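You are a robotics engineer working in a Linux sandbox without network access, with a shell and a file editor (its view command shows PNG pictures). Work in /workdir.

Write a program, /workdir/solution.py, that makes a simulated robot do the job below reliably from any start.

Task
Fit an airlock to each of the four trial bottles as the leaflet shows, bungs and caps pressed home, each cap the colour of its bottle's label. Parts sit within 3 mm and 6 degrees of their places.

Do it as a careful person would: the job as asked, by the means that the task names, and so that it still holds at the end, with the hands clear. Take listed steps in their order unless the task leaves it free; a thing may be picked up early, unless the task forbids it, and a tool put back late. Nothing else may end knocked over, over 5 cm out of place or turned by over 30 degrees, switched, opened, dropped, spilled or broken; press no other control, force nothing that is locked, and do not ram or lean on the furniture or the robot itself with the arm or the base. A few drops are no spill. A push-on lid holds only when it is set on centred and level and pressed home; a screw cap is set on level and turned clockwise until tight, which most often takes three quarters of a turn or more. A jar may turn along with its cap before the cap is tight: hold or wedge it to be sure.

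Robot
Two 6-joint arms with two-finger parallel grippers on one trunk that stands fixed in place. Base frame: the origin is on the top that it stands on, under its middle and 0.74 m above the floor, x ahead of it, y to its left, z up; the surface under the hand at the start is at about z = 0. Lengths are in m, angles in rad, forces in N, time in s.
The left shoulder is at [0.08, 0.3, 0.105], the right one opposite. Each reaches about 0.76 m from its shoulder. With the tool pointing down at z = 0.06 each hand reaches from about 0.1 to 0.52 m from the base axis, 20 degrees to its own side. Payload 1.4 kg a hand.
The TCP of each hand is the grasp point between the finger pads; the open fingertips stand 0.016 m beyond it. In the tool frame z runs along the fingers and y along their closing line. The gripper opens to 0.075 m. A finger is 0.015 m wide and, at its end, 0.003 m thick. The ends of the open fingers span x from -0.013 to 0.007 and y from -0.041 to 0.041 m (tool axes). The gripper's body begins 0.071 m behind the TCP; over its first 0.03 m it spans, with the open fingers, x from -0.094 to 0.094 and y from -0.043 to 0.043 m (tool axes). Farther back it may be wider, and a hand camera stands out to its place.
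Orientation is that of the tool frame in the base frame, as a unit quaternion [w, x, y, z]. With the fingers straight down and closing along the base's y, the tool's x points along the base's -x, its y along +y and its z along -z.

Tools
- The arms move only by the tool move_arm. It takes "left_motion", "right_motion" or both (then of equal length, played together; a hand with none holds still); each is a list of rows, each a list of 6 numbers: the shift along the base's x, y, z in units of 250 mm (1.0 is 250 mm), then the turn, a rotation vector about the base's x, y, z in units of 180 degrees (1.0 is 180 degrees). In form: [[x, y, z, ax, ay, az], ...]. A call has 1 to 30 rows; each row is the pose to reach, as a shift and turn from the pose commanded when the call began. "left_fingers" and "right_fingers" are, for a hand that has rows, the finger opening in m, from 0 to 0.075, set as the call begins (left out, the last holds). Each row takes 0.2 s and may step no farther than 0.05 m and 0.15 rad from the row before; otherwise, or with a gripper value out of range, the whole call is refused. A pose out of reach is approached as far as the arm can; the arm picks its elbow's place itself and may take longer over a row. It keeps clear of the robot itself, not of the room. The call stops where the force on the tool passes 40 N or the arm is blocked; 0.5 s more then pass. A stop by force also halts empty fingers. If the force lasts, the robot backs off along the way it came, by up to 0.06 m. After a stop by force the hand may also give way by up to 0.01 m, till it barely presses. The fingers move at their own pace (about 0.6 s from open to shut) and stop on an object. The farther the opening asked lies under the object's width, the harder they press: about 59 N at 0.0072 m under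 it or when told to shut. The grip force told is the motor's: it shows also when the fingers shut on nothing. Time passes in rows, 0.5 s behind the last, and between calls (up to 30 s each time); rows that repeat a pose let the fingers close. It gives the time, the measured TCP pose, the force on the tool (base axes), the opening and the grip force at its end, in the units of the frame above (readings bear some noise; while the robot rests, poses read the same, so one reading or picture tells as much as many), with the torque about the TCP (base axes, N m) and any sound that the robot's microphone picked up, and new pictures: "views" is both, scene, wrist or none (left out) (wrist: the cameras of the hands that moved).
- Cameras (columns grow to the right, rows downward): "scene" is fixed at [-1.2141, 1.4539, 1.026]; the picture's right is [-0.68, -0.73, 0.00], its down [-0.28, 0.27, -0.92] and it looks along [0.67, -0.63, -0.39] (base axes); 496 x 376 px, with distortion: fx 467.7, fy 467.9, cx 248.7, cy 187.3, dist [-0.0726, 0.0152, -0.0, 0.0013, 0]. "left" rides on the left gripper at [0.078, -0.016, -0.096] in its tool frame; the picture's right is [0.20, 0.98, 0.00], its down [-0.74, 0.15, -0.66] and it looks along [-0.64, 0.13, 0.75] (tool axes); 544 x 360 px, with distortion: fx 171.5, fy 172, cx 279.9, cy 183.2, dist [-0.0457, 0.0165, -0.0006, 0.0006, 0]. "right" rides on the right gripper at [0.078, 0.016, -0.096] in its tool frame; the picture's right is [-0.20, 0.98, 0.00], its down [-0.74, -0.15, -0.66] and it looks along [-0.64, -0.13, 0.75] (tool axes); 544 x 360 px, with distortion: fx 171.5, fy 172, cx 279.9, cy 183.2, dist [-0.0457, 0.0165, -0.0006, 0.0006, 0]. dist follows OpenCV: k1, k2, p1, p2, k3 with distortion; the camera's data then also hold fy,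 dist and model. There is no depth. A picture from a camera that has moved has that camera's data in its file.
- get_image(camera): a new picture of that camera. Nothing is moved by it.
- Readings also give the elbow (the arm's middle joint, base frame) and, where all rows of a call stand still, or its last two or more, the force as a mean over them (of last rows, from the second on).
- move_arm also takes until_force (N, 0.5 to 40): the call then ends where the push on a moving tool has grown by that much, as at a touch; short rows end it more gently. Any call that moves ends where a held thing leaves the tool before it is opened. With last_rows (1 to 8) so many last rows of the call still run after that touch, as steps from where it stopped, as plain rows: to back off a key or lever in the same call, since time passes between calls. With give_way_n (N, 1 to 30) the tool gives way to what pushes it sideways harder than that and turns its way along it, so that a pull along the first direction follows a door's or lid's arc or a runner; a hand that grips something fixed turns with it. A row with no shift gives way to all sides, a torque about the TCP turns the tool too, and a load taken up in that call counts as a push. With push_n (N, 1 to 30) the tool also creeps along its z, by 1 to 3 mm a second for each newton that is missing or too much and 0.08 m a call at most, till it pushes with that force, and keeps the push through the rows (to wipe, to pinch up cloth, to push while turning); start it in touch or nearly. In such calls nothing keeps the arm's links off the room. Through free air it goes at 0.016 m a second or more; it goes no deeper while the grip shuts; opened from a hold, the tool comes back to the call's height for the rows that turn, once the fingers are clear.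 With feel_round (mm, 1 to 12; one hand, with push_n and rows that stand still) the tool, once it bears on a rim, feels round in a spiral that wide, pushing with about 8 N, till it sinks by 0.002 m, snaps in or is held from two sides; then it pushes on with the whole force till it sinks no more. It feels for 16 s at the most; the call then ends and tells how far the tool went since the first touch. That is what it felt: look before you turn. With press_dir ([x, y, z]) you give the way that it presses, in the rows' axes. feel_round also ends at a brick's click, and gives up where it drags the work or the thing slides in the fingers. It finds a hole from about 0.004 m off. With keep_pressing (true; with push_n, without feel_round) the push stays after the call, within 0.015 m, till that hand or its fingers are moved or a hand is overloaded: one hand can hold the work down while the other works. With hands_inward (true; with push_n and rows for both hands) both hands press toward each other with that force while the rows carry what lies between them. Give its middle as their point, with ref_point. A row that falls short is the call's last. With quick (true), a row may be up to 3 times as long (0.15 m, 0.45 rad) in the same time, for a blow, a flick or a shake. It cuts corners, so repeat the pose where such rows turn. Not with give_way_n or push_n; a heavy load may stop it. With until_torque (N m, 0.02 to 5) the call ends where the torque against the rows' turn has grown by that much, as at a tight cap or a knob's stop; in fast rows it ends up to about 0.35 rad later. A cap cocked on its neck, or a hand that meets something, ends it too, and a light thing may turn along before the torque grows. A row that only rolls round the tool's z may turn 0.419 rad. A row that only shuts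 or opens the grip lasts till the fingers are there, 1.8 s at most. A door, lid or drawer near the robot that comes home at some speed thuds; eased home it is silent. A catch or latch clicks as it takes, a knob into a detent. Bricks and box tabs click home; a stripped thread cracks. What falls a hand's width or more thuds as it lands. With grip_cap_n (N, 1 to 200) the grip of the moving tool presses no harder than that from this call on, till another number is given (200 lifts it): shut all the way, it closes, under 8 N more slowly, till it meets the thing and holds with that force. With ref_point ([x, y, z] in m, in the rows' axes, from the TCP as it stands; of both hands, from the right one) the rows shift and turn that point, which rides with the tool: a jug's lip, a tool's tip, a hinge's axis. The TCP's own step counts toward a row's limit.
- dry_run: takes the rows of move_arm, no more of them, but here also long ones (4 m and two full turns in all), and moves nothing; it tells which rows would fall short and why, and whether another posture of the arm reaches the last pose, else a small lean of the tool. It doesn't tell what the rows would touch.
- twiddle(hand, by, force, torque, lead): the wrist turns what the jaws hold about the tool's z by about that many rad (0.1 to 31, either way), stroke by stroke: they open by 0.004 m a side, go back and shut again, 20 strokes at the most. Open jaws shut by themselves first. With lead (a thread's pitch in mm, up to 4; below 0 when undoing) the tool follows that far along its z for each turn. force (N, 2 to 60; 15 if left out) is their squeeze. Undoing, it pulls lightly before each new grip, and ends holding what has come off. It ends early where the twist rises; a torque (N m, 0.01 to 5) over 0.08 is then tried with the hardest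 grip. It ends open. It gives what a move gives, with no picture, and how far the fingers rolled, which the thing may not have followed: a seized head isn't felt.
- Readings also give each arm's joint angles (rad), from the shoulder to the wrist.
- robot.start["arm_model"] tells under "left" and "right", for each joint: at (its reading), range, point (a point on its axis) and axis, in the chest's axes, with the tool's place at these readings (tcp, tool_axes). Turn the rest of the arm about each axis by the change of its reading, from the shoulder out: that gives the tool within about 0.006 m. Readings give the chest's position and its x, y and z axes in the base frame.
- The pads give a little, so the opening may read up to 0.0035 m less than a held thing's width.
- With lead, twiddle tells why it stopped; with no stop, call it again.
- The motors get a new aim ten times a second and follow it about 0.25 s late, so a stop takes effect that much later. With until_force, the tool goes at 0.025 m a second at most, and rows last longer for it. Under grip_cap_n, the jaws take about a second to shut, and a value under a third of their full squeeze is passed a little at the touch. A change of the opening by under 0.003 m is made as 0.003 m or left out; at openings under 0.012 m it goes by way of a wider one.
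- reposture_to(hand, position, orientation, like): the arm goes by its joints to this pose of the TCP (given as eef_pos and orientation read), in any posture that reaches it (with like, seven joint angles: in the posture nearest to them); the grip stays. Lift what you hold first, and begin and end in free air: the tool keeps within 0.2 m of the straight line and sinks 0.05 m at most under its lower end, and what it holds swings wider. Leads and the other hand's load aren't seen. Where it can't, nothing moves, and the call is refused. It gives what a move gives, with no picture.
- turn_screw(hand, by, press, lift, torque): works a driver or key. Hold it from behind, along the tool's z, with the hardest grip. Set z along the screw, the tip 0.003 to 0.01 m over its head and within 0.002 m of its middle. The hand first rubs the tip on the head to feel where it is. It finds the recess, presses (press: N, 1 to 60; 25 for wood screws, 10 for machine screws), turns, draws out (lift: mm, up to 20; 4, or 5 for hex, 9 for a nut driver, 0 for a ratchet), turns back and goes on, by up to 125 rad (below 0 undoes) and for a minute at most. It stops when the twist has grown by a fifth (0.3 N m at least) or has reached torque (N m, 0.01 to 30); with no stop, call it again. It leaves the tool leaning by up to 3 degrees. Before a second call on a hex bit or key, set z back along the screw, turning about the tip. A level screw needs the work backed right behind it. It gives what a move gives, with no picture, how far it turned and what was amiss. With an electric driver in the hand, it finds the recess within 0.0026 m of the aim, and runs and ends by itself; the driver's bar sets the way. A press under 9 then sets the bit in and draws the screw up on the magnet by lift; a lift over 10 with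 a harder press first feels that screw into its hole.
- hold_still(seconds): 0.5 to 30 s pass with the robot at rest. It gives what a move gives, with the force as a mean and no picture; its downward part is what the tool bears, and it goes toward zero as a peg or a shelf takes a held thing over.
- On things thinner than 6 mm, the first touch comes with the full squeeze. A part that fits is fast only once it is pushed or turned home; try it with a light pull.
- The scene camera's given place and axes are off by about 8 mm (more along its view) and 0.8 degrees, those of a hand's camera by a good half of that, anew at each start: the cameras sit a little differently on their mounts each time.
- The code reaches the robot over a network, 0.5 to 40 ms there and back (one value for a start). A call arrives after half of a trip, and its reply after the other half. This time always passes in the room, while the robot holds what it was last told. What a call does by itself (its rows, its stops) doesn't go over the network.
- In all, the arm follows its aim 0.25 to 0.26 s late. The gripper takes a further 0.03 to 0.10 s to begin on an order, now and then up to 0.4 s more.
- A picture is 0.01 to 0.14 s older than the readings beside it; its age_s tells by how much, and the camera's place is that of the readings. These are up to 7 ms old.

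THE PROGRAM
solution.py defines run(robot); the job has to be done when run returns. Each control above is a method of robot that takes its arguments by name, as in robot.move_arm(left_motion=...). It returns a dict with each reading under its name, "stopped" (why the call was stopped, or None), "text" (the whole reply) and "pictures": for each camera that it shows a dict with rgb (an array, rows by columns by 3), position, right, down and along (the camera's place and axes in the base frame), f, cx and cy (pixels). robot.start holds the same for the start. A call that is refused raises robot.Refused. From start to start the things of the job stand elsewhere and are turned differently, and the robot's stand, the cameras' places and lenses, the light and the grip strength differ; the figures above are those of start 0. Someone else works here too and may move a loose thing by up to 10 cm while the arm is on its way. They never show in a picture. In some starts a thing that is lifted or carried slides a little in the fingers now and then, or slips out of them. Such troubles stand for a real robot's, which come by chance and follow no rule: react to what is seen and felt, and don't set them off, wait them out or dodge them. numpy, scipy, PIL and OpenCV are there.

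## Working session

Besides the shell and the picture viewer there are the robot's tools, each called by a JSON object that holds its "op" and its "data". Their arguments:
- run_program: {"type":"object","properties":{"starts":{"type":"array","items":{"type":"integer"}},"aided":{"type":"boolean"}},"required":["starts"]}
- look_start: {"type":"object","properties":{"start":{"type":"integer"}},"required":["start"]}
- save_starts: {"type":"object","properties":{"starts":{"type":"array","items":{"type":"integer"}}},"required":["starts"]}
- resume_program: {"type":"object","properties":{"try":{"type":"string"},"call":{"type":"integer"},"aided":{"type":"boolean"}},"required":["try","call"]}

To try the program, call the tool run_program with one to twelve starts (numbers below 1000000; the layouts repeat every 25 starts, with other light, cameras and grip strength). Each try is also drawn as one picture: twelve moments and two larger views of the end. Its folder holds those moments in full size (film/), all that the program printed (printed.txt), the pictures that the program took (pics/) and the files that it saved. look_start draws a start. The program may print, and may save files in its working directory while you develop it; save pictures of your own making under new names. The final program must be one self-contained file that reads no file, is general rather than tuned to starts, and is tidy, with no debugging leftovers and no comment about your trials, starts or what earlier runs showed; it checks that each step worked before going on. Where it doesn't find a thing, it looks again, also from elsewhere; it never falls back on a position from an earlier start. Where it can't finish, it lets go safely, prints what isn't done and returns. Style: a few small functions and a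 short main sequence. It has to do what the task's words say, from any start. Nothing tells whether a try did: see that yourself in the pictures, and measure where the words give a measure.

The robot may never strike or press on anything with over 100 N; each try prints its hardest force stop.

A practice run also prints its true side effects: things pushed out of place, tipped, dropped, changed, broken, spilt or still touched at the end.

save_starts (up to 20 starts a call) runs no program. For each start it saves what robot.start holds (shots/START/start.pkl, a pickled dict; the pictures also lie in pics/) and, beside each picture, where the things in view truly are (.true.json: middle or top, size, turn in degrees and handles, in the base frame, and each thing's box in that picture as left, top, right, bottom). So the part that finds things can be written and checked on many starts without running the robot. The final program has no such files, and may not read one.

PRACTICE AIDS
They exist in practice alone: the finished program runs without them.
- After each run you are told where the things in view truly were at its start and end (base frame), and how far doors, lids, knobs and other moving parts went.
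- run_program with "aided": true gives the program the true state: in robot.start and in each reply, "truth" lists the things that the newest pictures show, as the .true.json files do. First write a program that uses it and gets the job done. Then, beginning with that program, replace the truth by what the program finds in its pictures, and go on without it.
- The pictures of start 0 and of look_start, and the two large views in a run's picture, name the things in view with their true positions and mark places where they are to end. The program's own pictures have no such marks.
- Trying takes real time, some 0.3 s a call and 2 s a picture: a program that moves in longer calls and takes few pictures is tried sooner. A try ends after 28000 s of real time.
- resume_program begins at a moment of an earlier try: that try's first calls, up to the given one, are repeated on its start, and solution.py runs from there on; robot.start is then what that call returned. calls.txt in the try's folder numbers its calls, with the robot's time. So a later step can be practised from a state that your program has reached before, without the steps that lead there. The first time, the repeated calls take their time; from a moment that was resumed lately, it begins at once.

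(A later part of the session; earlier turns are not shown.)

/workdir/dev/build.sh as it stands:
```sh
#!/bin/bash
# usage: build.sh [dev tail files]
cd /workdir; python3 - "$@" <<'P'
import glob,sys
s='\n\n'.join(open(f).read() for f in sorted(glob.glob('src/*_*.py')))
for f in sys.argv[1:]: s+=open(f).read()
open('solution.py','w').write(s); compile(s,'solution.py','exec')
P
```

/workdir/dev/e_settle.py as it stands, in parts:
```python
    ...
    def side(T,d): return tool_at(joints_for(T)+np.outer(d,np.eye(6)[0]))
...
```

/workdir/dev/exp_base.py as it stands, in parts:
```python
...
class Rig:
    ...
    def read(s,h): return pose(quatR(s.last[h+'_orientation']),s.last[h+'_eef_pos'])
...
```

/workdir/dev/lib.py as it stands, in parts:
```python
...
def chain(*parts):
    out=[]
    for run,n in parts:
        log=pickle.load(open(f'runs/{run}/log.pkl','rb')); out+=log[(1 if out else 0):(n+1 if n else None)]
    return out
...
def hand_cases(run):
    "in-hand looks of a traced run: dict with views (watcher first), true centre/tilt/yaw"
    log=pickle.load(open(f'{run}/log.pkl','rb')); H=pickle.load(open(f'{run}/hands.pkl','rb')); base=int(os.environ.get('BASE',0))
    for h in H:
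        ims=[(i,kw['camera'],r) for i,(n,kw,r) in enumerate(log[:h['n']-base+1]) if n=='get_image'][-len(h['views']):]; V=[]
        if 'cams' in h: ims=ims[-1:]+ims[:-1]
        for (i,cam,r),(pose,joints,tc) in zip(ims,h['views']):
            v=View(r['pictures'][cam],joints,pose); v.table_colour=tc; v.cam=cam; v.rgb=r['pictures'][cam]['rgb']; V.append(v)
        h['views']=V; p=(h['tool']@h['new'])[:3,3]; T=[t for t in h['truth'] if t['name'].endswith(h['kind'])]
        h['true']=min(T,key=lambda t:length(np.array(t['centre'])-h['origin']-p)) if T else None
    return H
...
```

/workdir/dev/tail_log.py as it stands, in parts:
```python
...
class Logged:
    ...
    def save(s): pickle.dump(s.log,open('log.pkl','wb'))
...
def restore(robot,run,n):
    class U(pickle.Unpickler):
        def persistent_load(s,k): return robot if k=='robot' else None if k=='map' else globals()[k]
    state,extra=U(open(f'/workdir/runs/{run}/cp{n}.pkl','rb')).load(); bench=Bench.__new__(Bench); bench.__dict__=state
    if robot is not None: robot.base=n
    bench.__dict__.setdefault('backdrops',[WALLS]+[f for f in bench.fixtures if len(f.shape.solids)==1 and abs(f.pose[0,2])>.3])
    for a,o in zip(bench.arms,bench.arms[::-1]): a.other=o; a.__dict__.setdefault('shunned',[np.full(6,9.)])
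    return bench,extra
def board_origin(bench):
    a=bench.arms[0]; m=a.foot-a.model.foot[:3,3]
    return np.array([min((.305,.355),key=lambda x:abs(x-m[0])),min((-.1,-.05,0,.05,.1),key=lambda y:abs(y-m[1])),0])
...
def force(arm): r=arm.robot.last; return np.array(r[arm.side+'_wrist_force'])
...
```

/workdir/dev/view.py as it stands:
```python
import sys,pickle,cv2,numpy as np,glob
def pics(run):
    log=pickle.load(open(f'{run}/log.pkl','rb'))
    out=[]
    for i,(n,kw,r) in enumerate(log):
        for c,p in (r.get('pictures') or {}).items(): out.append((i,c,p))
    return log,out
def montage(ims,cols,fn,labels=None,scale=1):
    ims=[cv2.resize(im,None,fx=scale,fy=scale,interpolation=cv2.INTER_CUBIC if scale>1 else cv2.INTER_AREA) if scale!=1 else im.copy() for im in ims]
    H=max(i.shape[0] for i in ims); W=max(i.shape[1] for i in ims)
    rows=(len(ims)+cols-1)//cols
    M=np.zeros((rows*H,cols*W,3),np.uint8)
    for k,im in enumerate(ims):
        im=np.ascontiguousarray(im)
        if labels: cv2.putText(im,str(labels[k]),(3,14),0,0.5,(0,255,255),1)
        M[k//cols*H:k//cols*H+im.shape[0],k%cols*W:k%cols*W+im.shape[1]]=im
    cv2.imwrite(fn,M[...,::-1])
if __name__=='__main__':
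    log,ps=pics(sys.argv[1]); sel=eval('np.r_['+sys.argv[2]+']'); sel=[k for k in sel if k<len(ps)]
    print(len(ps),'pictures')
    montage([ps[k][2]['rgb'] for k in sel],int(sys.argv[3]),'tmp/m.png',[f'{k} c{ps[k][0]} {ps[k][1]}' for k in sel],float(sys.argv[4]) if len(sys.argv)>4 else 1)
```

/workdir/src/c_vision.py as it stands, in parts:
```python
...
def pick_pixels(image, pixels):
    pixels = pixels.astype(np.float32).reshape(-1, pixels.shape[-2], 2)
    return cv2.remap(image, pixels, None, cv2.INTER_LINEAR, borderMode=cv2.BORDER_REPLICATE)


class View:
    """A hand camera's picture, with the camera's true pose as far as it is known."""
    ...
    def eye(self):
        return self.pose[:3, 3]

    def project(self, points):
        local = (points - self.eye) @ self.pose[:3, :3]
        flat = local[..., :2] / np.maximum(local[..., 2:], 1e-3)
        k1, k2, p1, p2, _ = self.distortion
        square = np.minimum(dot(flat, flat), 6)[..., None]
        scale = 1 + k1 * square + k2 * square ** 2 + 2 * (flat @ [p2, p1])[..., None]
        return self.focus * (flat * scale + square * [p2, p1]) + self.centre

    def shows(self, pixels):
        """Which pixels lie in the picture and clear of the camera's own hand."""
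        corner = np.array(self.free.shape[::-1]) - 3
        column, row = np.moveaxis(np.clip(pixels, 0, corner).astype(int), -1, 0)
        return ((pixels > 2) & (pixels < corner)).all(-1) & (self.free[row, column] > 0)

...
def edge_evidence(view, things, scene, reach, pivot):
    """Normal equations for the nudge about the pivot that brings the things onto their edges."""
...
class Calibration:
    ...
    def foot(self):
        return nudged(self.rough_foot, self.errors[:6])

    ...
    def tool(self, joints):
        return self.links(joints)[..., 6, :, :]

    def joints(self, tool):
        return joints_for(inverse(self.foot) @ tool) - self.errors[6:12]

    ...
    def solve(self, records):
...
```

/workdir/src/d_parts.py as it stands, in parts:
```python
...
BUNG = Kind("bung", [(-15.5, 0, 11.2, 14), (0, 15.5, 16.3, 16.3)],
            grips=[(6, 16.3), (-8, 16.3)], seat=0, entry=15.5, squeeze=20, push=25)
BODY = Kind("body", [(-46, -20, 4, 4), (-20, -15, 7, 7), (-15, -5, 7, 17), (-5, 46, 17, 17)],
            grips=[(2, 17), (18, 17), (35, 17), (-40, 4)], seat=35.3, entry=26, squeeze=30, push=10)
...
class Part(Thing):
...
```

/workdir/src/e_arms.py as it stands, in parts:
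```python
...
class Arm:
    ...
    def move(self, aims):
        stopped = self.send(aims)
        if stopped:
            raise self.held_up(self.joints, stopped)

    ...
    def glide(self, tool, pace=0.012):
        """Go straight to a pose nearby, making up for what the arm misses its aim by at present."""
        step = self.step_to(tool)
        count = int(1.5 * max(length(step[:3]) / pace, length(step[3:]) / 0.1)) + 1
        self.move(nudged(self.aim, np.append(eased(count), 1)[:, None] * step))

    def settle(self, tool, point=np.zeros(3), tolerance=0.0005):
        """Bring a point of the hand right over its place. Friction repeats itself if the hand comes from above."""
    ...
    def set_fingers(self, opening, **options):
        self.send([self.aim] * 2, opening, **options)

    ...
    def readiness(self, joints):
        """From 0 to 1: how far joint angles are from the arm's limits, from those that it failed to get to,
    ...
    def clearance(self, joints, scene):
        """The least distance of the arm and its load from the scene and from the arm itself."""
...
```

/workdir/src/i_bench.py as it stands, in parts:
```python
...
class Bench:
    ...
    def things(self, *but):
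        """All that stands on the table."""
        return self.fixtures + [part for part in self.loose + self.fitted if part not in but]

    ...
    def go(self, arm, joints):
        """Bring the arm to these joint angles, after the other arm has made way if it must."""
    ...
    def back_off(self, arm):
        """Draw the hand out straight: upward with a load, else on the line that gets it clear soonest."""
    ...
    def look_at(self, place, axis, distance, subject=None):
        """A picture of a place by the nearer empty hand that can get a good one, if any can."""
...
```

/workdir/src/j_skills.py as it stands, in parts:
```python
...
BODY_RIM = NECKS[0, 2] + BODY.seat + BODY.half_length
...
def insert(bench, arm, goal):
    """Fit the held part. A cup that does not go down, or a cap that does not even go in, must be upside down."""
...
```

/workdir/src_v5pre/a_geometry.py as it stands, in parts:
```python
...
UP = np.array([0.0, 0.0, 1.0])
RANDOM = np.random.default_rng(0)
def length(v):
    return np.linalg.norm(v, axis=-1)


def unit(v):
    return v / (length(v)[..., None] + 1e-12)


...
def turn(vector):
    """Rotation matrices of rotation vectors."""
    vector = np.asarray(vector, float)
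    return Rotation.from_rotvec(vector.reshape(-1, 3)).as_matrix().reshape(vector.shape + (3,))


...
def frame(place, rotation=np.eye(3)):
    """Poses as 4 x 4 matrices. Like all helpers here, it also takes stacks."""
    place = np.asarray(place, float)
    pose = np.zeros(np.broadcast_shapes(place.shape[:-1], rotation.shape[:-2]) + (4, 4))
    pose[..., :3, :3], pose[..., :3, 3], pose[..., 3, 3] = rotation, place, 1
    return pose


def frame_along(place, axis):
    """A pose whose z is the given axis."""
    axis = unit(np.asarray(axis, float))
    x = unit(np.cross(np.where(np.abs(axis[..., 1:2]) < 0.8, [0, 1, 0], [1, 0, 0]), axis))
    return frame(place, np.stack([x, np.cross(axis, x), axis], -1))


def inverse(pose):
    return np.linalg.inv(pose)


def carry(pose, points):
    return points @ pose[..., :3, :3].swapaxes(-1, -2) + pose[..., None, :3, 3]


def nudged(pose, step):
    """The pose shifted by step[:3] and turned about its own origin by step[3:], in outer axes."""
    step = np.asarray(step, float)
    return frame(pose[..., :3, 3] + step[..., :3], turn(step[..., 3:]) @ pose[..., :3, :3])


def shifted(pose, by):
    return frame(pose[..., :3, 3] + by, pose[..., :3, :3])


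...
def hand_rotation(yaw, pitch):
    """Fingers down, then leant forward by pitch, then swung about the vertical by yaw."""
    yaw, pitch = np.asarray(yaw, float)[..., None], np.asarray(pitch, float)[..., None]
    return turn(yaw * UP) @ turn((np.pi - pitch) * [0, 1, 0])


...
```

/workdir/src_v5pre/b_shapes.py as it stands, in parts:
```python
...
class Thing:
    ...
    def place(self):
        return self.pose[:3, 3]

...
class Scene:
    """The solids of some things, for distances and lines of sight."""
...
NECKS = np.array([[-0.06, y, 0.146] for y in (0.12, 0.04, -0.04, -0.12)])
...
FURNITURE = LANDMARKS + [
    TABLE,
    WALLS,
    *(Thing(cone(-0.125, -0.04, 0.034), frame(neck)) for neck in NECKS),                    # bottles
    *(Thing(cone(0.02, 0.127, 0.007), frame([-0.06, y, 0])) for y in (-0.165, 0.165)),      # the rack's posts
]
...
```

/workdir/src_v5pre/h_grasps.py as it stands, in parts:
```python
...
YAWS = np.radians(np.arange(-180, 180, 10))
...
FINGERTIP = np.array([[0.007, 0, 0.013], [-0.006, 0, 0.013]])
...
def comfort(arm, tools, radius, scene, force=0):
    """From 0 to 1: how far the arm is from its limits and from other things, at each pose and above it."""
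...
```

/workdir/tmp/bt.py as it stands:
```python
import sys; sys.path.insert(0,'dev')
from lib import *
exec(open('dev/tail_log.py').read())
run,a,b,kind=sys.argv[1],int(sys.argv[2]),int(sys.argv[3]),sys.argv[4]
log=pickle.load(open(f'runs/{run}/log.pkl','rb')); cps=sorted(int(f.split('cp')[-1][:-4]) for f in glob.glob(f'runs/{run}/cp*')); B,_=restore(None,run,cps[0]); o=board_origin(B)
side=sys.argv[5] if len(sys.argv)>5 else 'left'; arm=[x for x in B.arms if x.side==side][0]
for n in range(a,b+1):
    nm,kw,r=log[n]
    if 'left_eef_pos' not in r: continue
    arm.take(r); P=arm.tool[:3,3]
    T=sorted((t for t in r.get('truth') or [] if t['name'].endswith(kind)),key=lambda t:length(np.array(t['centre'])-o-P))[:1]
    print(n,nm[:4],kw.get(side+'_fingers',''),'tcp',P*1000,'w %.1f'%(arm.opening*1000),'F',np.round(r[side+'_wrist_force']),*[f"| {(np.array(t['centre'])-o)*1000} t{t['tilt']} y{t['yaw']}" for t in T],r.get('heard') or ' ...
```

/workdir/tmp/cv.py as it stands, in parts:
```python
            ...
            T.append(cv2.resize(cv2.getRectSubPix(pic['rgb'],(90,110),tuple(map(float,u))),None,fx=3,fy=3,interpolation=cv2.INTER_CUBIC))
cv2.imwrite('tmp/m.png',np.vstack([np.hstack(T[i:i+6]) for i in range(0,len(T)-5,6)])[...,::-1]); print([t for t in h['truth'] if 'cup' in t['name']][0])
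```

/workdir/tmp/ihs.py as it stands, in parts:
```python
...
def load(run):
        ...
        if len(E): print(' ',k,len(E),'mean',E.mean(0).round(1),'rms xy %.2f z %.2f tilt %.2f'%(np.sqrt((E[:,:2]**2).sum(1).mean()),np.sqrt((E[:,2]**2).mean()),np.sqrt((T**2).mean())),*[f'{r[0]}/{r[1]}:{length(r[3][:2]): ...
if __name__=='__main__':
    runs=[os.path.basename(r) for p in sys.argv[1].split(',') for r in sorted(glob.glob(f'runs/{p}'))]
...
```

```bash
cd /workdir && export PYTHONPATH=dev:$PYTHONPATH && cat > dev/e_flick.py <<'E'


import traceback
def run(robot):
    robot=Logged(robot); bench,labels=restore(robot,'032_start107',438); o=board_origin(bench); R=[]; V=[]; rs=np.random.default_rng(SEED)
    def tr(kind,neck):
        for nm,kw,r in robot.log[::-1]:
            for t in r.get('truth') or []:
                c=np.array(t['centre'])-o-neck*[1,1,0]
                if t['name'].endswith(kind) and length(c[:2])<.012: return np.r_[c*1000,t['tilt']]
    def top(k):
        for v in bench.look_at(NECKS[k]+.07*UP,UP,.13,[p for p in bench.fitted if p.kind is BODY and length(p.place[:2]-NECKS[k,:2])<.01][0]):
            V.append(dict(n=len(robot.log)-1,k=k,pose=v.pose,joints=v.joints,tc=v.table_colour,true=tr('cup',NECKS[k]),body=tr('body',NECKS[k]),trial=len(R)))
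    try:
        for trial in range(TRIALS):
            k=trial//4%4; neck=NECKS[k]; top(k); c0=tr('cup',neck); d=rs.choice(DS)
            way=unit(np.r_[c0[:2],0]) if length(c0[:2])>1.2 else turn(rs.uniform(0,6.3)*UP)[:,0]
            own=[p for p in bench.fitted if length(p.place[:2]-neck[:2])<.01]
            pitch=np.radians([-40,-30,30,40,50,60,70,80])[:,None]; tools=frame(np.zeros(3),hand_rotation(YAWS,pitch)).reshape(-1,4,4)
            tips=carry(tools,FINGERTIP); low=tips[np.arange(len(tips)),tips[...,2].argmin(1)]
            tools=shifted(tools,neck*[1,1,0]+(BODY_RIM-.004)*UP-low)
            merit=np.array([comfort(a,tools,.017,Scene(bench.things(*own)))*np.abs(tools[:,:3,1]@way)**8 for a in bench.arms])
            s,i=np.unravel_index(merit.argmax(),merit.shape); arm,tool=bench.arms[s],tools[i]; way=tool[:3,1]*np.sign(tool[:3,1]@way)
            try:
                arm.set_fingers(.046); bench.go(arm,arm.model.joints(shifted(tool,.03*UP))); arm.settle(shifted(tool,.008*UP),tolerance=.002); arm.settle(tool,tolerance=.001)
                f0=force(arm)
                for _ in range(3): arm.glide(shifted(tool,way*(.006+d)),pace=.004)
                got=(arm.tool[:3,3]-tool[:3,3])@way-.006; b1,c1,f1=tr('body',neck),tr('cup',neck),force(arm)-f0
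                arm.move([shifted(arm.aim,.015*UP)]*2); b2,c2=tr('body',neck),tr('cup',neck); bench.back_off(arm)
                R.append(dict(k=k,d=d,way=way,got=got,c0=c0,c1=c1,c2=c2,b1=b1,b2=b2,f=f1,merit=merit.max(),pitch=np.degrees(pitch[i//len(YAWS),0]),side=s))
                if trial%4==3: top(k)
            except Trouble as t: print(trial,t); bench.back_off(arm)
    except Exception: print(traceback.format_exc()[-600:])
    finally: pickle.dump((R,V),open('flick.pkl','wb')); robot.save()
SEED=1; TRIALS=32; DS=[.002,.0035,.005]
E
dev/build.sh dev/tail_log.py dev/e_flick.py; grep -n "^43[789]\|^440" runs/032_start107/calls.txt | cut -c1-150; head -3 runs/032_start107/calls.txt | cut -c1-150
```

```text
437:437 833.5 s move_arm
438:438 834.6 s move_arm
439:439 835.9 s move_arm
440:440 839.2 s move_arm
1 1.1 s move_arm
2 2.9 s move_arm
3 2.9 s get_image
```

{"op": "resume_program", "data": {"try": "032_start107", "call": 438, "aided": true}}

```text
start 107: the program ran to its end; ended at 1550 s after 440 calls; force stops 0; side effects: none; picture: runs/033_start107/film.png
truly, at the start (base frame, m): inner cup middle [0.198, -0.063, 0.028], turned 65.0 degrees; airlock body middle [0.421, 0.402, 0.026], turned -47.0 degrees; inner cup middle [0.275, -0.302, 0.028], turned 121.0 degrees; airlock body middle [0.465, 0.275, 0.056], turned -90.0 degrees; inner cup middle [0.407, -0.189, 0.028], turned 139.0 degrees; airlock body middle [0.321, 0.285, 0.026], turned -10.0 degrees; inner cup middle [0.229, -0.185, 0.028], turned -166.0 degrees; bored bung middle [0.259, 0.294, 0.025], turned 163.0 degrees; red airlock cap middle [0.208, -0.127, 0.017], turned -43.0 degrees; bored bung middle [0.281, 0.375, 0.025], turned -109.0 degrees; yellow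 airlock cap middle [0.41, -0.308, 0.017], turned -179.0 degrees; bored bung middle [0.537, 0.304, 0.015], turned 91.0 degrees; green airlock cap middle [0.511, -0.235, 0.017], turned -25.0 degrees; bored bung middle [0.466, 0.399, 0.025], turned 147.0 degrees; blue airlock cap middle [0.225, -0.233, 0.017], turned -96.0 degrees; black work board middle [0.355, 0.05, 0.018], turned -90.0 degrees
truly, at the end (base frame, m): airlock body middle [0.295, 0.01, 0.181], turned -13.0 degrees; inner cup middle [0.295, 0.169, 0.197], turned 61.0 degrees; airlock body middle [0.295, 0.09, 0.181], turned -122.0 degrees; inner cup middle [0.295, 0.011, 0.197], turned 172.0 degrees; airlock body middle [0.295, -0.07, 0.181], turned -92.0 degrees; inner cup middle [0.296, -0.07, 0.197], turned 156.0 degrees; airlock body middle [0.295, 0.17, 0.181], turned 33.0 degrees; inner cup middle [0.294, 0.089, 0.197], turned -85.0 degrees; bored bung middle [0.295, 0.01, 0.146], turned 111.0 degrees; red airlock cap middle [0.208, -0.127, 0.017], turned -43.0 degrees; bored bung middle [0.295, -0.07, 0.146], turned 107.0 degrees; yellow airlock cap middle [0.41, -0.308, 0.017], turned -179.0 degrees; bored bung middle [0.295, 0.17, 0.146], turned 3.0 degrees; green airlock cap middle [0.511, -0.235, 0.017], turned -25.0 degrees; bored bung middle [0.295, 0.09, 0.146], turned 104.0 degrees; blue airlock cap middle [0.225, -0.233, 0.017], turned -96.0 degrees
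```

```bash
cd /workdir && export PYTHONPATH=dev:$PYTHONPATH && cat > tmp/fl.py <<'E'
import pickle,sys,numpy as np
np.set_printoptions(precision=1,suppress=True,linewidth=190)
for run in sys.argv[1:]:
    R,V=pickle.load(open(f'runs/{run}/flick.pkl','rb'))
    for r in R: w=r['way'][:2]; print(r['k'],r['side'],f"p{r['pitch']:.0f} d{r['d']*1000:.1f} got {r['got']*1000:.1f}",'way',w,f"F {r['f']@r['way']:.0f}",'body',r['b1'][[0,1,3]],'cup',r['c0'][:2],r['c1'][:2],r['c2'][:2],f"along {(r['c2']-r['c0'])[:2]@w:.1f}")
E
python3 tmp/fl.py 033_start107
```

```text
0 1 p60 d3.5 got 3.6 way [ 0.9 -0.3] F -2 body [1. 0. 2.] cup [0. 0.] [1. 0.] [-1.  0.] along -0.9
0 0 p40 d3.5 got 3.2 way [0.6 0.8] F -1 body [1. 1. 2.] cup [-1.  0.] [0. 1.] [-1.  0.] along 0.0
0 1 p70 d5.0 got 3.2 way [-0.3  0.9] F -3 body [0. 1. 2.] cup [-1.  0.] [-2.  1.] [-1. -1.] along -0.9
0 0 p40 d5.0 got 4.0 way [-0.8 -0.6] F 1 body [-1. -1.  2.] cup [-1. -1.] [-3. -2.] [-1. -1.] along 0.0
1 1 p50 d5.0 got 3.6 way [ 0.5 -0.9] F 1 body [ 1. -1.  2.] cup [ 0. -1.] [ 1. -2.] [ 0. -1.] along 0.0
1 1 p50 d3.5 got 3.0 way [-0.9  0.5] F 0 body [-1. -0.  2.] cup [ 0. -1.] [-2. -0.] [ 0. -1.] along 0.0
1 0 p40 d3.5 got 3.8 way [1.  0.2] F -0 body [ 1. -0.  2.] cup [ 0. -1.] [ 2. -0.] [ 0. -1.] along 0.0
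1 0 p50 d3.5 got 4.0 way [-0. -1.] F -2 body [ 0. -1.  2.] cup [ 0. -1.] [-1. -2.] [ 0. -1.] along 0.0
2 0 p50 d5.0 got 2.4 way [0. 1.] F 0 body [0. 1. 2.] cup [0. 3.] [0. 5.] [0. 3.] along 0.0
2 0 p50 d3.5 got 1.9 way [0. 1.] F -0 body [0. 1. 2.] cup [0. 3.] [0. 5.] [0. 3.] along 0.0
2 0 p50 d5.0 got 2.7 way [0. 1.] F 1 body [0. 1. 2.] cup [0. 3.] [0. 4.] [0. 3.] along 0.0
2 0 p50 d2.0 got 2.0 way [0. 1.] F 0 body [0. 1. 2.] cup [0. 3.] [0. 4.] [0. 2.] along -1.0
3 1 p40 d3.5 got 3.6 way [-0.3  0.9] F -3 body [0. 1. 2.] cup [ 0. -0.] [-1.  2.] [ 0. -0.] along 0.0
3 1 p40 d5.0 got 4.8 way [-0.9  0.3] F -1 body [-1.  1.  2.] cup [ 0. -0.] [-2.  1.] [ 0. -0.] along 0.0
3 1 p40 d5.0 got 4.3 way [-0.9  0.5] F -1 body [-1.  1.  2.] cup [ 0. -0.] [-2.  1.] [ 0. -0.] along 0.0
3 0 p50 d2.0 got 1.9 way [0.3 0.9] F 0 body [0. 1. 2.] cup [ 0. -0.] [1. 1.] [ 0. -1.] along -0.9
0 0 p40 d3.5 got 3.2 way [-0.8 -0.6] F 0 body [-1. -1.  2.] cup [-1. -1.] [-2. -2.] [-1. -1.] along 0.0
0 0 p40 d2.0 got 2.2 way [-0.8 -0.6] F -1 body [0. 0. 1.] cup [-1. -1.] [-1. -1.] [0. 0.] along -1.4
0 0 p50 d2.0 got 1.4 way [-0.2  1. ] F -1 body [0. 1. 2.] cup [0. 0.] [0. 1.] [0. 0.] along 0.0
0 1 p60 d5.0 got 3.5 way [-0.9  0.3] F -0 body [-1.  0.  2.] cup [0. 0.] [-2.  0.] [ 0. -1.] along -0.3
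1 1 p50 d2.0 got 3.0 way [ 1.  -0.2] F 0 body [ 1. -0.  2.] cup [ 0. -1.] [ 1. -1.] [-1. -0.] along -1.2
1 0 p40 d5.0 got 4.0 way [-0.2 -1. ] F -1 body [ 0. -1.  2.] cup [-1. -0.] [-1. -2.] [-1. -0.] along 0.0
1 1 p60 d2.0 got 2.1 way [-0.2  1. ] F -2 body [ 0. -0.  1.] cup [-1. -0.] [-1.  1.] [-1. -0.] along 0.0
1 0 p30 d3.5 got 3.2 way [0.5 0.9] F -0 body [1. 1. 2.] cup [-1. -0.] [0. 1.] [-1. -1.] along -0.9
2 0 p50 d2.0 got 2.1 way [0. 1.] F 1 body [0. 1. 2.] cup [0. 2.] [0. 4.] [0. 2.] along 0.0
2 0 p50 d5.0 got 2.9 way [0. 1.] F 0 body [0. 1. 2.] cup [0. 2.] [0. 3.] [0. 2.] along 0.0
2 0 p50 d3.5 got 2.8 way [0. 1.] F 2 body [0. 1. 2.] cup [0. 2.] [0. 3.] [0. 1.] along -1.0
2 0 p40 d3.5 got 2.9 way [0.8 0.6] F 0 body [1. 1. 2.] cup [0. 1.] [1. 2.] [0. 1.] along 0.0
3 1 p50 d3.5 got 3.1 way [ 0.2 -1. ] F 0 body [ 0. -1.  2.] cup [ 0. -1.] [ 1. -2.] [ 0. -1.] along 0.0
3 0 p40 d3.5 got 3.7 way [-0.8 -0.6] F 0 body [-1. -1.  2.] cup [ 0. -1.] [-1. -2.] [ 1. -0.] along -1.4
3 0 p50 d5.0 got 4.2 way [1.  0.2] F -3 body [ 1. -0.  2.] cup [ 1. -0.] [ 2. -0.] [ 0. -0.] along -1.0
3 0 p50 d5.0 got 4.4 way [-1.  -0.2] F 0 body [-1. -0.  2.] cup [ 0. -0.] [-1. -1.] [ 1. -0.] along -1.0
```

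```bash
cd /workdir && export PYTHONPATH=dev:$PYTHONPATH; cat > tmp/capst.py <<'E'
import sys; sys.path.insert(0,'dev')
from lib import *
np.set_printoptions(precision=0)
for r in sorted(glob.glob(f'runs/{sys.argv[1]}*')):
    if '109' in r: continue
    log=pickle.load(open(r+'/log.pkl','rb'))
    for h in pickle.load(open(r+'/inside.pkl','rb')):
        o=h['origin']; neck=min(NECKS,key=lambda q:length(q[:2]-h['goal'][:2,3]))*[1,1,0]; last=None; S=[]; first=None
        for n in range(h['n']+5,len(log)):
            g={}
            for t in log[n][2].get('truth') or []:
                c=np.array(t['centre'])-o-neck
                if length(c[:2])<.008 and c[2]>.17: g[t['name'].split()[-1]]=np.r_[c*1000,t['tilt']]
            if 'cup' not in g or 'body' not in g: continue
            if first is None: first=g['cup'][:2]
            cap=g.get('cap'); 
            if cap is not None and cap[2]<237 or last is not None and (abs(g['cup'][:2]-last)>.5).any(): S.append(f"{n}:cup{g['cup'][:2]}b{g['body'][3]:.0f}"+(f"z{cap[2]:.0f}" if cap is not None else '')+('S' if log[n][2].get('heard') else '')+('O' if any('fingers' in k for k in log[n][1]) else ''))
            last=g['cup'][:2]
            if cap is not None and cap[2]<226 and sum('O' in s for s in S[:-1]): break
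        if last is not None and length(last-first)>1.1: print(r[-3:],h['n'],first,*S[-9:])
E
python3 tmp/capst.py 032
```

```text
114 462 [1. 0.] 580:cup[1. 0.]b1z225 581:cup[0. 0.]b1z226 582:cup[0. 0.]b0z225 583:cup[0. 0.]b0z224S 584:cup[-1.  1.]b1z224 585:cup[-1.  1.]b0z224O 586:cup[-1.  1.]b0z224
115 361 [ 0. -1.] 512:cup[-1. -3.]b0z225 513:cup[-1. -3.]b0z225 514:cup[-1. -2.]b0z225 515:cup[-1. -3.]b0z224S 516:cup[-1. -3.]b0z224 517:cup[ 0. -3.]b0z224O 518:cup[ 0. -3.]b0z224
```

```bash
cd /workdir && export PYTHONPATH=dev:$PYTHONPATH && python3 tmp/bt.py 032_start115 503 513 cap right | cut -c1-110; python3 tmp/bt.py 032_start115 508 513 cup right | cut -d'|' -f2 | tr '\n' ' '; python3 tmp/bt.py 032_start115 508 513 body right | cut -d'|' -f2 | tr '\n' ' '; echo; sed -i 's/print(r\[-3:\],h\[.n.\],first,\*S\[-9:\])/print(r[-3:],h["n"],first,*S[:9])/' tmp/capst.py; python3 tmp/capst.py 029 | cut -c1-250;  python3 tmp/capst.py 032 | cut -c1-250
```

```text
503 move  tcp [  34.2 -362.9   60. ] w 39.8 F [ 0. -1. -0.] | [  33. -362.   50.] t1 y42.0  
504 move  tcp [  -2.8 -148.7  281.8] w 39.8 F [ 0. -0.  0.] | [   1. -148.  273.] t14 y67.0  
505 move  tcp [ -61.8 -119.7  262.4] w 39.8 F [ 0. -0. -1.] | [ -60. -120.  254.] t0 y75.0  
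506 move  tcp [ -61.8 -119.7  252.8] w 39.8 F [-0.  1.  1.] | [ -60. -120.  244.] t1 y75.0  
507 move  tcp [ -61.8 -119.7  252.8] w 39.8 F [-0.  1.  1.] | [ -60. -120.  244.] t1 y75.0  
508 move  tcp [ -61.8 -119.8  252.7] w 39.8 F [-1.  1.  1.] | [ -60. -120.  244.] t1 y75.0  
511 move  tcp [ -61.4 -119.7  246.8] w 39.8 F [1. 0. 1.] | [ -60. -120.  238.] t0 y75.0  
512 move  tcp [ -62.2 -120.6  234. ] w 39.8 F [0. 0. 2.] | [ -61. -121.  225.] t0 y75.0  
513 move  tcp [ -61.5 -120.4  233.9] w 39.8 F [1. 0. 2.] | [ -60. -121.  225.] t1 y75.0  
 [ -60. -121.  197.] t0 y126.0    [ -60. -121.  197.] t0 y126.0    [ -61. -123.  197.] t0 y126.0    [ -61. -123.  197.] t0 y126.0    [-60. -40. 181.] t0 y-70.0    [ -60. -120.  181.] t0 y109.0    [ -60. -120.  181.] t0 y110.0    [ -60. -120.  181.] t0 y110.0   
106 388 [-2.  2.] 523:cup[-2.  2.]b0z235 528:cup[-2.  2.]b0z235 529:cup[-2.  2.]b0z235 530:cup[-3.  1.]b2z234 531:cup[-2.  3.]b0z254 535:cup[-1.  3.]b0z234 537:cup[0. 4.]b1z225 538:cup[0. 4.]b1z225 539:cup[0. 3.]b0z225
107 406 [0. 1.] 537:cup[0. 1.]b0z236 540:cup[0. 1.]b0z225 541:cup[0. 1.]b0z225 542:cup[-1.  1.]b0z224S 543:cup[-1.  1.]b0z224 544:cup[-1.  2.]b0z224O 545:cup[-1.  2.]b0z224
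113 410 [ 2. -0.] 521:cup[ 2. -0.]b0z235 524:cup[ 1. -1.]b1z230 525:cup[ 2. -1.]b0z225 526:cup[ 1. -2.]b1z225 527:cup[ 1. -1.]b0z224S 528:cup[ 1. -1.]b0z224 529:cup[ 1. -1.]b0z224O 530:cup[ 1. -1.]b0z224
121 370 [-1.  0.] 491:cup[-1.  0.]b0z235 492:cup[-1.  1.]b1z235 493:cup[-2. -1.]b2z229 494:cup[0. 1.]b0z253 503:cup[0. 1.]b0z233 504:cup[1. 2.]b2z225 505:cup[1. 2.]b1z226 506:cup[0. 2.]b1z224S 507:cup[0. 2.]b1z224
114 462 [1. 0.] 580:cup[1. 0.]b1z225 581:cup[0. 0.]b1z226 582:cup[0. 0.]b0z225 583:cup[0. 0.]b0z224S 584:cup[-1.  1.]b1z224 585:cup[-1.  1.]b0z224O 586:cup[-1.  1.]b0z224
115 361 [ 0. -1.] 512:cup[-1. -3.]b0z225 513:cup[-1. -3.]b0z225 514:cup[-1. -2.]b0z225 515:cup[-1. -3.]b0z224S 516:cup[-1. -3.]b0z224 517:cup[ 0. -3.]b0z224O 518:cup[ 0. -3.]b0z224
```

```bash
cd /workdir && export PYTHONPATH=dev:$PYTHONPATH && cat > tmp/top.py <<'E'
import sys; sys.path.insert(0,'dev')
from lib import *
def tops(run):
    R,V=pickle.load(open(f'runs/{run}/flick.pkl','rb')); log=pickle.load(open(f'runs/{run}/log.pkl','rb'))
    for d in V:
        pic=list(log[d['n']][2]['pictures'].values())[0]; d['view']=View(pic,d['joints'],d['pose'],d['tc']); d['rgb']=pic['rgb']
    return V
def ring(r,z,c=np.zeros(3)): return turn(np.arange(0,6.28,.3)[:,None]*UP)[:,0]*r+c*[1,1,0]+z*UP
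def crop(d,S=5,W=54):
    v=d['view']; nk=NECKS[d['k']]; u=v.project((nk+.072*UP)[None])[0]; im=cv2.resize(cv2.getRectSubPix(d['rgb'],(W,W),tuple(map(float,u))),None,fx=S,fy=S,interpolation=cv2.INTER_CUBIC)
    for P,c in((ring(.017,.227,nk),(0,255,0)),(ring(.011,.216,nk+np.r_[d['true'][:2],0]/1000),(255,0,0))):
        for p in ((v.project(P)-u+(W-1)/2+.5)*S-.5).round().astype(int): cv2.circle(im,tuple(map(int,p)),1,c,-1)
    s=v.eye-nk-.07*UP; cv2.putText(im,f"{length(s)*1000:.0f} {np.degrees(np.arccos(unit(s)[2])):.0f}",(3,14),0,.5,(0,255,255)); return im
if __name__=='__main__':
    V=tops(sys.argv[1]); T=[crop(d) for d in V[::2][:18]]; cv2.imwrite('tmp/m.png',np.vstack([np.hstack(T[i:i+6]) for i in range(0,len(T)-5,6)])[...,::-1])
E
python3 tmp/top.py 033_start107; cat src/b_shapes.py
```

```text
# ---------------------------------------------------------------------------- shapes


class Shape:
    """Solids (centre, half sizes, round or not) and edge samples (point, direction, two face normals)."""

    def __init__(self, solids, edges):
        self.solids = np.reshape(solids, (-1, 7)).astype(float)
        self.edges = np.reshape(edges, (-1, 4, 3)).astype(float)

    def __add__(self, other):
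        return Shape(np.vstack([self.solids, other.solids]), np.vstack([self.edges, other.edges]))


def box(half_x, half_y, bottom, top, x=0.0, y=0.0):
    centre = np.array([x, y, (bottom + top) / 2])
    half, edges = np.array([half_x, half_y, (top - bottom) / 2]), []
    for i in range(3):
        along, a, b = np.roll(np.eye(3), i, 0)
        steps = np.arange(0.002 - half @ along, half @ along, 0.006)
        edges += [[centre + half * (u + v) + t * along, along, u, v] for u in (a, -a) for v in (b, -b) for t in steps]
    return Shape([*centre, *half, 0], edges)


def cone(bottom, top, bottom_radius, top_radius=None, sides=40):
    top_radius = top_radius or bottom_radius

    def spoke(i):
        return np.array([np.cos(2 * np.pi * i / sides), np.sin(2 * np.pi * i / sides), 0])

    def face(i):
        return unit(spoke(i) * (top - bottom) + UP * (bottom_radius - top_radius))

    edges = []
    for i in range(sides):
        low, high = bottom_radius * spoke(i) + bottom * UP, top_radius * spoke(i) + top * UP
        around = np.cross(UP, spoke(i))
        edges += [[low, around, face(i), -UP], [high, around, face(i), UP]]
        edges += [[low + t * unit(high - low), unit(high - low), face(i - 0.5), face(i + 0.5)]
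                  for t in np.arange(0.001, length(high - low), 0.0025 if top_radius > 0.005 else 0.001)]
    radius = (bottom_radius + top_radius) / 2
    return Shape([0, 0, (bottom + top) / 2, radius, radius, (top - bottom) / 2, 1], edges)


class Thing:
    """A shape at a pose, with the name of the colour that it shows."""

    def __init__(self, shape, pose, colour=None):
        self.shape, self.pose, self.colour = shape, pose, colour

    @property
    def place(self):
        return self.pose[:3, 3]

    @property
    def axis(self):
        return self.pose[:3, 2]

    def contour(self, eye):
        """Where its surface turns away from the eye: points, their directions and outward normals."""
        edges = self.shape.edges @ self.pose[:3, :3].T
        sight = edges[:, 0] + self.place - eye
        on = (dot(edges[:, 2], sight) > 0) != (dot(edges[:, 3], sight) > 0)
        edges, outward = edges[on], unit(np.cross(edges[on, 1], sight[on]))
        return eye + sight[on], edges[:, 1], outward * np.sign(dot(outward, edges[:, 2] + edges[:, 3]))[:, None]


class Scene:
    """The solids of some things, for distances and lines of sight."""

    def __init__(self, things):
        self.inward = inverse(np.concatenate([t.pose @ frame(t.shape.solids[:, :3]) for t in things]))
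        solids = np.concatenate([t.shape.solids for t in things])
        self.half, self.round = solids[:, 3:6], solids[:, 6] > 0

    def gaps(self, centres, radii=0.0):
        """Each ball's distance from the nearest solid: negative for an overlap, 0.03 at the most."""
        flat, radii = centres.reshape(-1, 3), np.broadcast_to(radii, centres.shape[:-1]).ravel()
        nearest = radii + 0.03
        for inward, half, is_round in zip(self.inward, self.half, self.round):
            local = np.abs(inward[:3, :3] @ flat.T + inward[:3, 3:])
            near = np.nonzero((local - half[:, None]).max(0) < nearest)[0]
            beyond = local[:, near].T - half
            if is_round:
                beyond = np.c_[np.hypot(*local[:2, near]) - half[0], beyond[:, 2]]
            gap = length(np.maximum(beyond, 0)) + np.minimum(beyond.max(1), 0)
            nearest[near] = np.minimum(nearest[near], gap)
        return (nearest - radii).reshape(centres.shape[:-1])

    def hides(self, eye, points):
        """Which points lie behind a solid, seen from the eye."""
        start = carry(self.inward, eye[None])
        way, half = carry(self.inward, points) - start + 1e-9, self.half[:, None] - 0.0012
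        first, last = (-start - np.sign(way) * half) / way, (-start + np.sign(way) * half) / way
        square = dot(way[..., :2], way[..., :2])
        middle = -dot(start[..., :2], way[..., :2]) / square
        chord = middle ** 2 - (dot(start[..., :2], start[..., :2]) - half[..., 0] ** 2) / square
        chord = np.sign(chord) * np.sqrt(np.abs(chord))
        first[self.round, :, :2] = (middle - chord)[self.round, :, None]
        last[self.round, :, :2] = (middle + chord)[self.round, :, None]
        return (np.maximum(first.max(-1), 0) < np.minimum(last.min(-1), 1)).any(0)


# ---------------------------------------------------------------------------- the workplace
# Places are in the board's frame: from the middle of the mat, on the table, x away from the robot.

MAT_HALF, MAT_TOP = np.array([0.16, 0.38]), 0.009
BLOCK_HALF, BLOCK_TOP = 0.049, 0.036
LEAFLET_HALF = 0.209
NECKS = np.array([[-0.06, y, 0.146] for y in (0.12, 0.04, -0.04, -0.12)])

MAT = Thing(box(*MAT_HALF, 0, MAT_TOP), np.eye(4), "not wood")
RACK = Thing(box(0.046, 0.175, MAT_TOP, 0.021) + box(0.028, 0.175, 0.114, 0.122), frame([-0.06, 0, 0]), "wood")
BLOCK = Thing(box(BLOCK_HALF, BLOCK_HALF, MAT_TOP, BLOCK_TOP), frame([0.075, 0.26, 0]), "wood")
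BOTTLE_NECKS = [Thing(cone(-0.021, 0, 0.018), frame(neck), "not wood") for neck in NECKS]
LANDMARKS = [MAT, RACK, BLOCK, *BOTTLE_NECKS]
TABLE = Thing(box(1, 1, -0.2, 0), np.eye(4))
WALLS = Thing(box(0.2, 1, 0, 1, x=0.57) + box(1, 0.2, 0, 1, y=-0.85), np.eye(4))
FURNITURE = LANDMARKS + [
    TABLE,
    WALLS,
    *(Thing(cone(-0.125, -0.04, 0.034), frame(neck)) for neck in NECKS),                    # bottles
    *(Thing(cone(0.02, 0.127, 0.007), frame([-0.06, y, 0])) for y in (-0.165, 0.165)),      # the rack's posts
]
LEAFLET = Thing(box(0.07, LEAFLET_HALF + 0.002, 0, 0.305, x=0.07), frame([0.178, 0, 0], turn([0, 0.53, 0])))
```

View /workdir/tmp/m.png

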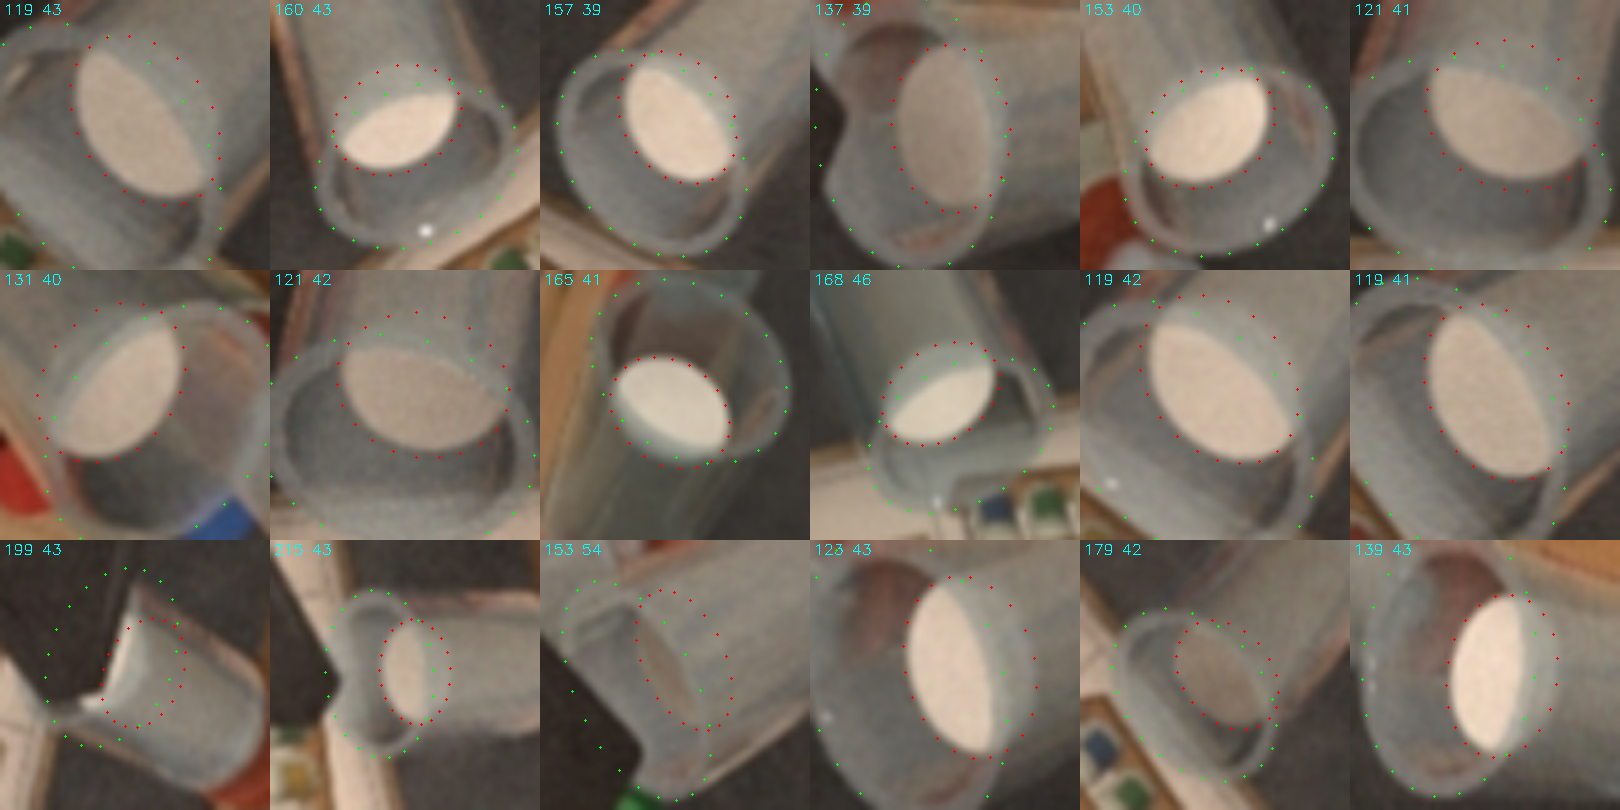

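```bash
cd /workdir && export PYTHONPATH=dev:$PYTHONPATH && cat > tmp/topv.py <<'E'
import sys; sys.path.insert(0,'dev')
from lib import *
exec(open('dev/tail_log.py').read())
np.set_printoptions(precision=2)
for run in ('032_start107','032_start110','032_start121','032_start115','028_start120'):
    cps=sorted(int(f.split('cp')[-1][:-4]) for f in glob.glob(f'runs/{run}/cp*')); B,_=restore(None,run,cps[12]); print(run,B.arms[0].model.foot[:2,3])
    for nk in NECKS:
        place=nk+.07*UP; s=''
        for up in (-.45,-.2,.0):
          for arm in B.arms:
            n=4000; ways=unit(RANDOM.normal(0,.1,(n,3))+UP); rolls=RANDOM.uniform(-np.pi,np.pi,(n,1)); D=RANDOM.uniform(.11,.2,(n,1))
            cams=frame_along(place+ways*D,-ways); cams[:,:3,:3]@=turn(rolls*UP)@turn([up,0,0])
            q=arm.model.joints(cams@inverse(arm.model.mount)); rd=arm.readiness(q); ok=rd>.5
            if ok.any(): ok[ok]=arm.clearance(q[ok],Scene(B.things()))>.02
            s+=f" {arm.side[0]} {ok.mean():.3f}/{D[ok].min() if ok.any() else 0:.2f}"
          s+=' |'
        print(s)
E
python3 tmp/topv.py
```

```text
032_start107 [-0.27  0.25]
 l 0.005/0.11 r 0.000/0.00 | l 0.001/0.19 r 0.000/0.00 | l 0.004/0.19 r 0.000/0.00 |
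 l 0.004/0.11 r 0.000/0.00 | l 0.002/0.19 r 0.000/0.00 | l 0.003/0.19 r 0.000/0.00 |
 l 0.005/0.11 r 0.001/0.12 | l 0.004/0.18 r 0.000/0.20 | l 0.003/0.19 r 0.001/0.19 |
 l 0.001/0.11 r 0.004/0.11 | l 0.002/0.19 r 0.001/0.18 | l 0.002/0.19 r 0.002/0.19 |
032_start110 [-0.31  0.35]
 l 0.003/0.11 r 0.001/0.11 | l 0.003/0.17 r 0.001/0.18 | l 0.006/0.18 r 0.002/0.19 |
 l 0.000/0.19 r 0.002/0.11 | l 0.002/0.18 r 0.001/0.18 | l 0.002/0.19 r 0.003/0.18 |
 l 0.000/0.00 r 0.001/0.11 | l 0.001/0.17 r 0.002/0.17 | l 0.001/0.18 r 0.004/0.18 |
 l 0.000/0.00 r 0.003/0.11 | l 0.000/0.00 r 0.000/0.00 | l 0.000/0.00 r 0.003/0.18 |
032_start121 [-0.24  0.34]
 l 0.001/0.11 r 0.000/0.00 | l 0.000/0.00 r 0.001/0.19 | l 0.003/0.19 r 0.001/0.19 |
 l 0.001/0.12 r 0.000/0.00 | l 0.000/0.18 r 0.001/0.18 | l 0.002/0.19 r 0.001/0.19 |
 l 0.000/0.00 r 0.000/0.00 | l 0.001/0.18 r 0.001/0.18 | l 0.002/0.19 r 0.001/0.19 |
 l 0.000/0.00 r 0.000/0.00 | l 0.000/0.00 r 0.000/0.00 | l 0.000/0.00 r 0.001/0.19 |
032_start115 [-0.3  0.3]
 l 0.002/0.11 r 0.000/0.00 | l 0.002/0.17 r 0.001/0.19 | l 0.007/0.18 r 0.000/0.19 |
 l 0.001/0.11 r 0.000/0.13 | l 0.002/0.17 r 0.000/0.00 | l 0.004/0.18 r 0.003/0.19 |
 l 0.001/0.12 r 0.001/0.11 | l 0.001/0.17 r 0.001/0.19 | l 0.003/0.18 r 0.002/0.19 |
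 l 0.000/0.00 r 0.004/0.11 | l 0.000/0.18 r 0.002/0.18 | l 0.000/0.20 r 0.002/0.19 |
028_start120 [-0.3  0.2]
 l 0.000/0.00 r 0.000/0.00 | l 0.000/0.00 r 0.000/0.00 | l 0.002/0.19 r 0.000/0.00 |
 l 0.000/0.00 r 0.000/0.00 | l 0.000/0.20 r 0.000/0.00 | l 0.003/0.19 r 0.000/0.20 |
 l 0.001/0.12 r 0.001/0.11 | l 0.001/0.17 r 0.000/0.18 | l 0.002/0.19 r 0.001/0.20 |
 l 0.000/0.11 r 0.003/0.11 | l 0.000/0.19 r 0.002/0.18 | l 0.002/0.19 r 0.002/0.19 |
```

```bash
cd /workdir && export PYTHONPATH=dev:$PYTHONPATH && cat > tmp/top2.py <<'E'
import sys; sys.path.insert(0,'tmp')
from top import *
SP=turn(np.radians(np.arange(0,360,6))[:,None]*UP)[:,0]
def circle(view,centre,r,counts,reach,w=.0007):
    sh=np.mgrid[-reach:reach+1e-6:.0002,-reach:reach+1e-6:.0002,0:1].reshape(3,-1).T
    b=[pick_pixels(view.image,view.project(centre+sh[:,None]+x*SP[counts])).mean(-1) for x in(r-w,r+w)]
    sc=np.tanh((b[0]-b[1])/30).mean(1); return sh[sc.argmax()],sc.max()
def measure(v,nk,rc=.011,ri=.0145,local=0,rim=0):
    v=copy(v); M=[Part(k,frame(n+k.seat*UP),k.name) for k in(BUNG,BODY) for n in NECKS]; S=Scene(FURNITURE+M)
    if local:
        own=[p for p in M if length(p.place[:2]-nk[:2])<.01]; t=np.diag(np.repeat([.002,.003],3)**-2); p0=v.pose; piv=frame(nk+.07*UP); st=np.zeros(6)
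        for reach in(3,2,2):
            w,p=edge_evidence(v,own,S,reach,piv[:3,3]); st+=np.linalg.solve(w+t,-p-t@st); v.pose=nudged(piv,st)@inverse(piv)@p0
    top,rimc=nk+.07*UP,nk+.081*UP; c=np.zeros(3); e=np.zeros(3)
    for reach in(.004,.001):
        P=top+c+rc*SP; Q=P+(v.eye-P)*.011/(v.eye[2]-top[2]); cnt=(length(Q-rimc-e)<ri-.001)&v.shows(v.project(P))
        d,s=circle(v,top+c,rc,cnt,reach); c=c+d
        if rim:
            P=rimc+e+ri*SP; Q=P-(v.eye-P)*.011/(v.eye[2]-rimc[2]); cnt=length(Q-top-c)<rc-.001
            if cnt.sum()>4:
                d,s2=circle(v,rimc+e,ri,cnt,.002); u=unit((v.eye-top)*[1,1,0]); e=e+u*(d@u)
    return (c-e)[:2]*1000,s,e
if __name__=='__main__':
    V=sum((tops(r) for r in sys.argv[1].split(',')),[])
    for kw in sys.argv[2:]:
        E=[]
        for d in V:
            v=d['view']; nk=NECKS[d['k']]; c,s,e=measure(v,nk,**eval(f'dict({kw})')); u=unit((v.eye-nk)[:2]); x=c-d['true'][:2]; E.append([x@u,x@[-u[1],u[0]],s,length(e)*1000])
        E=np.array(E); ok=E[:,2]>.35; print(kw,ok.sum(),len(E),'toward-eye,lateral mean',E[ok,:2].mean(0),'sd',E[ok,:2].std(0),'max',length(E[ok,:2]).max().round(1),'scores',np.percentile(E[:,2],[0,10,25,50,90]))
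E
python3 tmp/top2.py 033_start107 "" "rc=.0105" "local=1" "local=1,rc=.0105" "rim=1" "rim=1,rc=.0105,ri=.015" "rim=1,local=1,rc=.0105,ri=.015"
```

```text
 39 40 toward-eye,lateral mean [1.18 0.02] sd [0.67 0.44] max 2.4 scores [0.17 0.54 0.69 0.89 0.96]
rc=.0105 39 40 toward-eye,lateral mean [0.53 0.04] sd [0.67 0.49] max 2.0 scores [0.17 0.54 0.7  0.89 0.96]
local=1 39 40 toward-eye,lateral mean [ 1.17 -0.01] sd [0.49 0.48] max 2.2 scores [0.17 0.53 0.69 0.89 0.96]
local=1,rc=.0105 39 40 toward-eye,lateral mean [ 0.58 -0.01] sd [0.48 0.45] max 1.6 scores [0.17 0.51 0.7  0.89 0.96]
rim=1 39 40 toward-eye,lateral mean [0.32 0.01] sd [1.17 0.44] max 4.5 scores [0.16 0.55 0.68 0.88 0.96]
rim=1,rc=.0105,ri=.015 39 40 toward-eye,lateral mean [0.14 0.04] sd [1.05 0.49] max 3.0 scores [0.17 0.55 0.69 0.89 0.96]
rim=1,local=1,rc=.0105,ri=.015 39 40 toward-eye,lateral mean [ 0.19 -0.01] sd [1.06 0.45] max 3.2 scores [0.17 0.55 0.69 0.89 0.96]
```

```bash
cd /workdir && export PYTHONPATH=dev:$PYTHONPATH; python3 - <<'E'
s=open('dev/e_flick.py').read()
a=s.index("                f0=force(arm)"); b=s.index("            except Trouble")
s=s[:a]+'''                gots=[]; cs=[]
                for rep in range(4):
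                    if rep: arm.settle(shifted(tool,.008*UP),tolerance=.002); arm.settle(tool,tolerance=.001)
                    for _ in range(2): arm.glide(shifted(tool,way*(.006+d)),pace=.004)
                    gots.append(((arm.tool[:3,3]-tool[:3,3])@way*1000-6,tr('body',neck)[3]))
                    arm.move([shifted(arm.aim,lift*UP)]*2); cs.append(tr('cup',neck))
                bench.back_off(arm)
                R.append(dict(k=k,d=d,lift=lift,way=way,got=gots,c0=c0,cs=cs,b2=tr('body',neck),merit=merit.max(),pitch=np.degrees(pitch[i//len(YAWS),0]),side=s))
'''+s[b:]
s=s.replace("k=trial//4%4; neck=NECKS[k]; top(k); c0=tr('cup',neck); d=rs.choice(DS)","k=trial%4; neck=NECKS[k]; top(k); c0=tr('cup',neck); d,lift=DS[trial%5]")
s=s.replace("SEED=1; TRIALS=32; DS=[.002,.0035,.005]","SEED=2; TRIALS=30; DS=[(.0025,.015),(.0025,.045),(.0015,.045),(.004,.045),(.0015,.015)]").replace(">1.2 else",">.5 else")
open('dev/e_flick2.py','w').write(s)
E
dev/build.sh dev/tail_log.py dev/e_flick2.py
```

```text
(no output)
```

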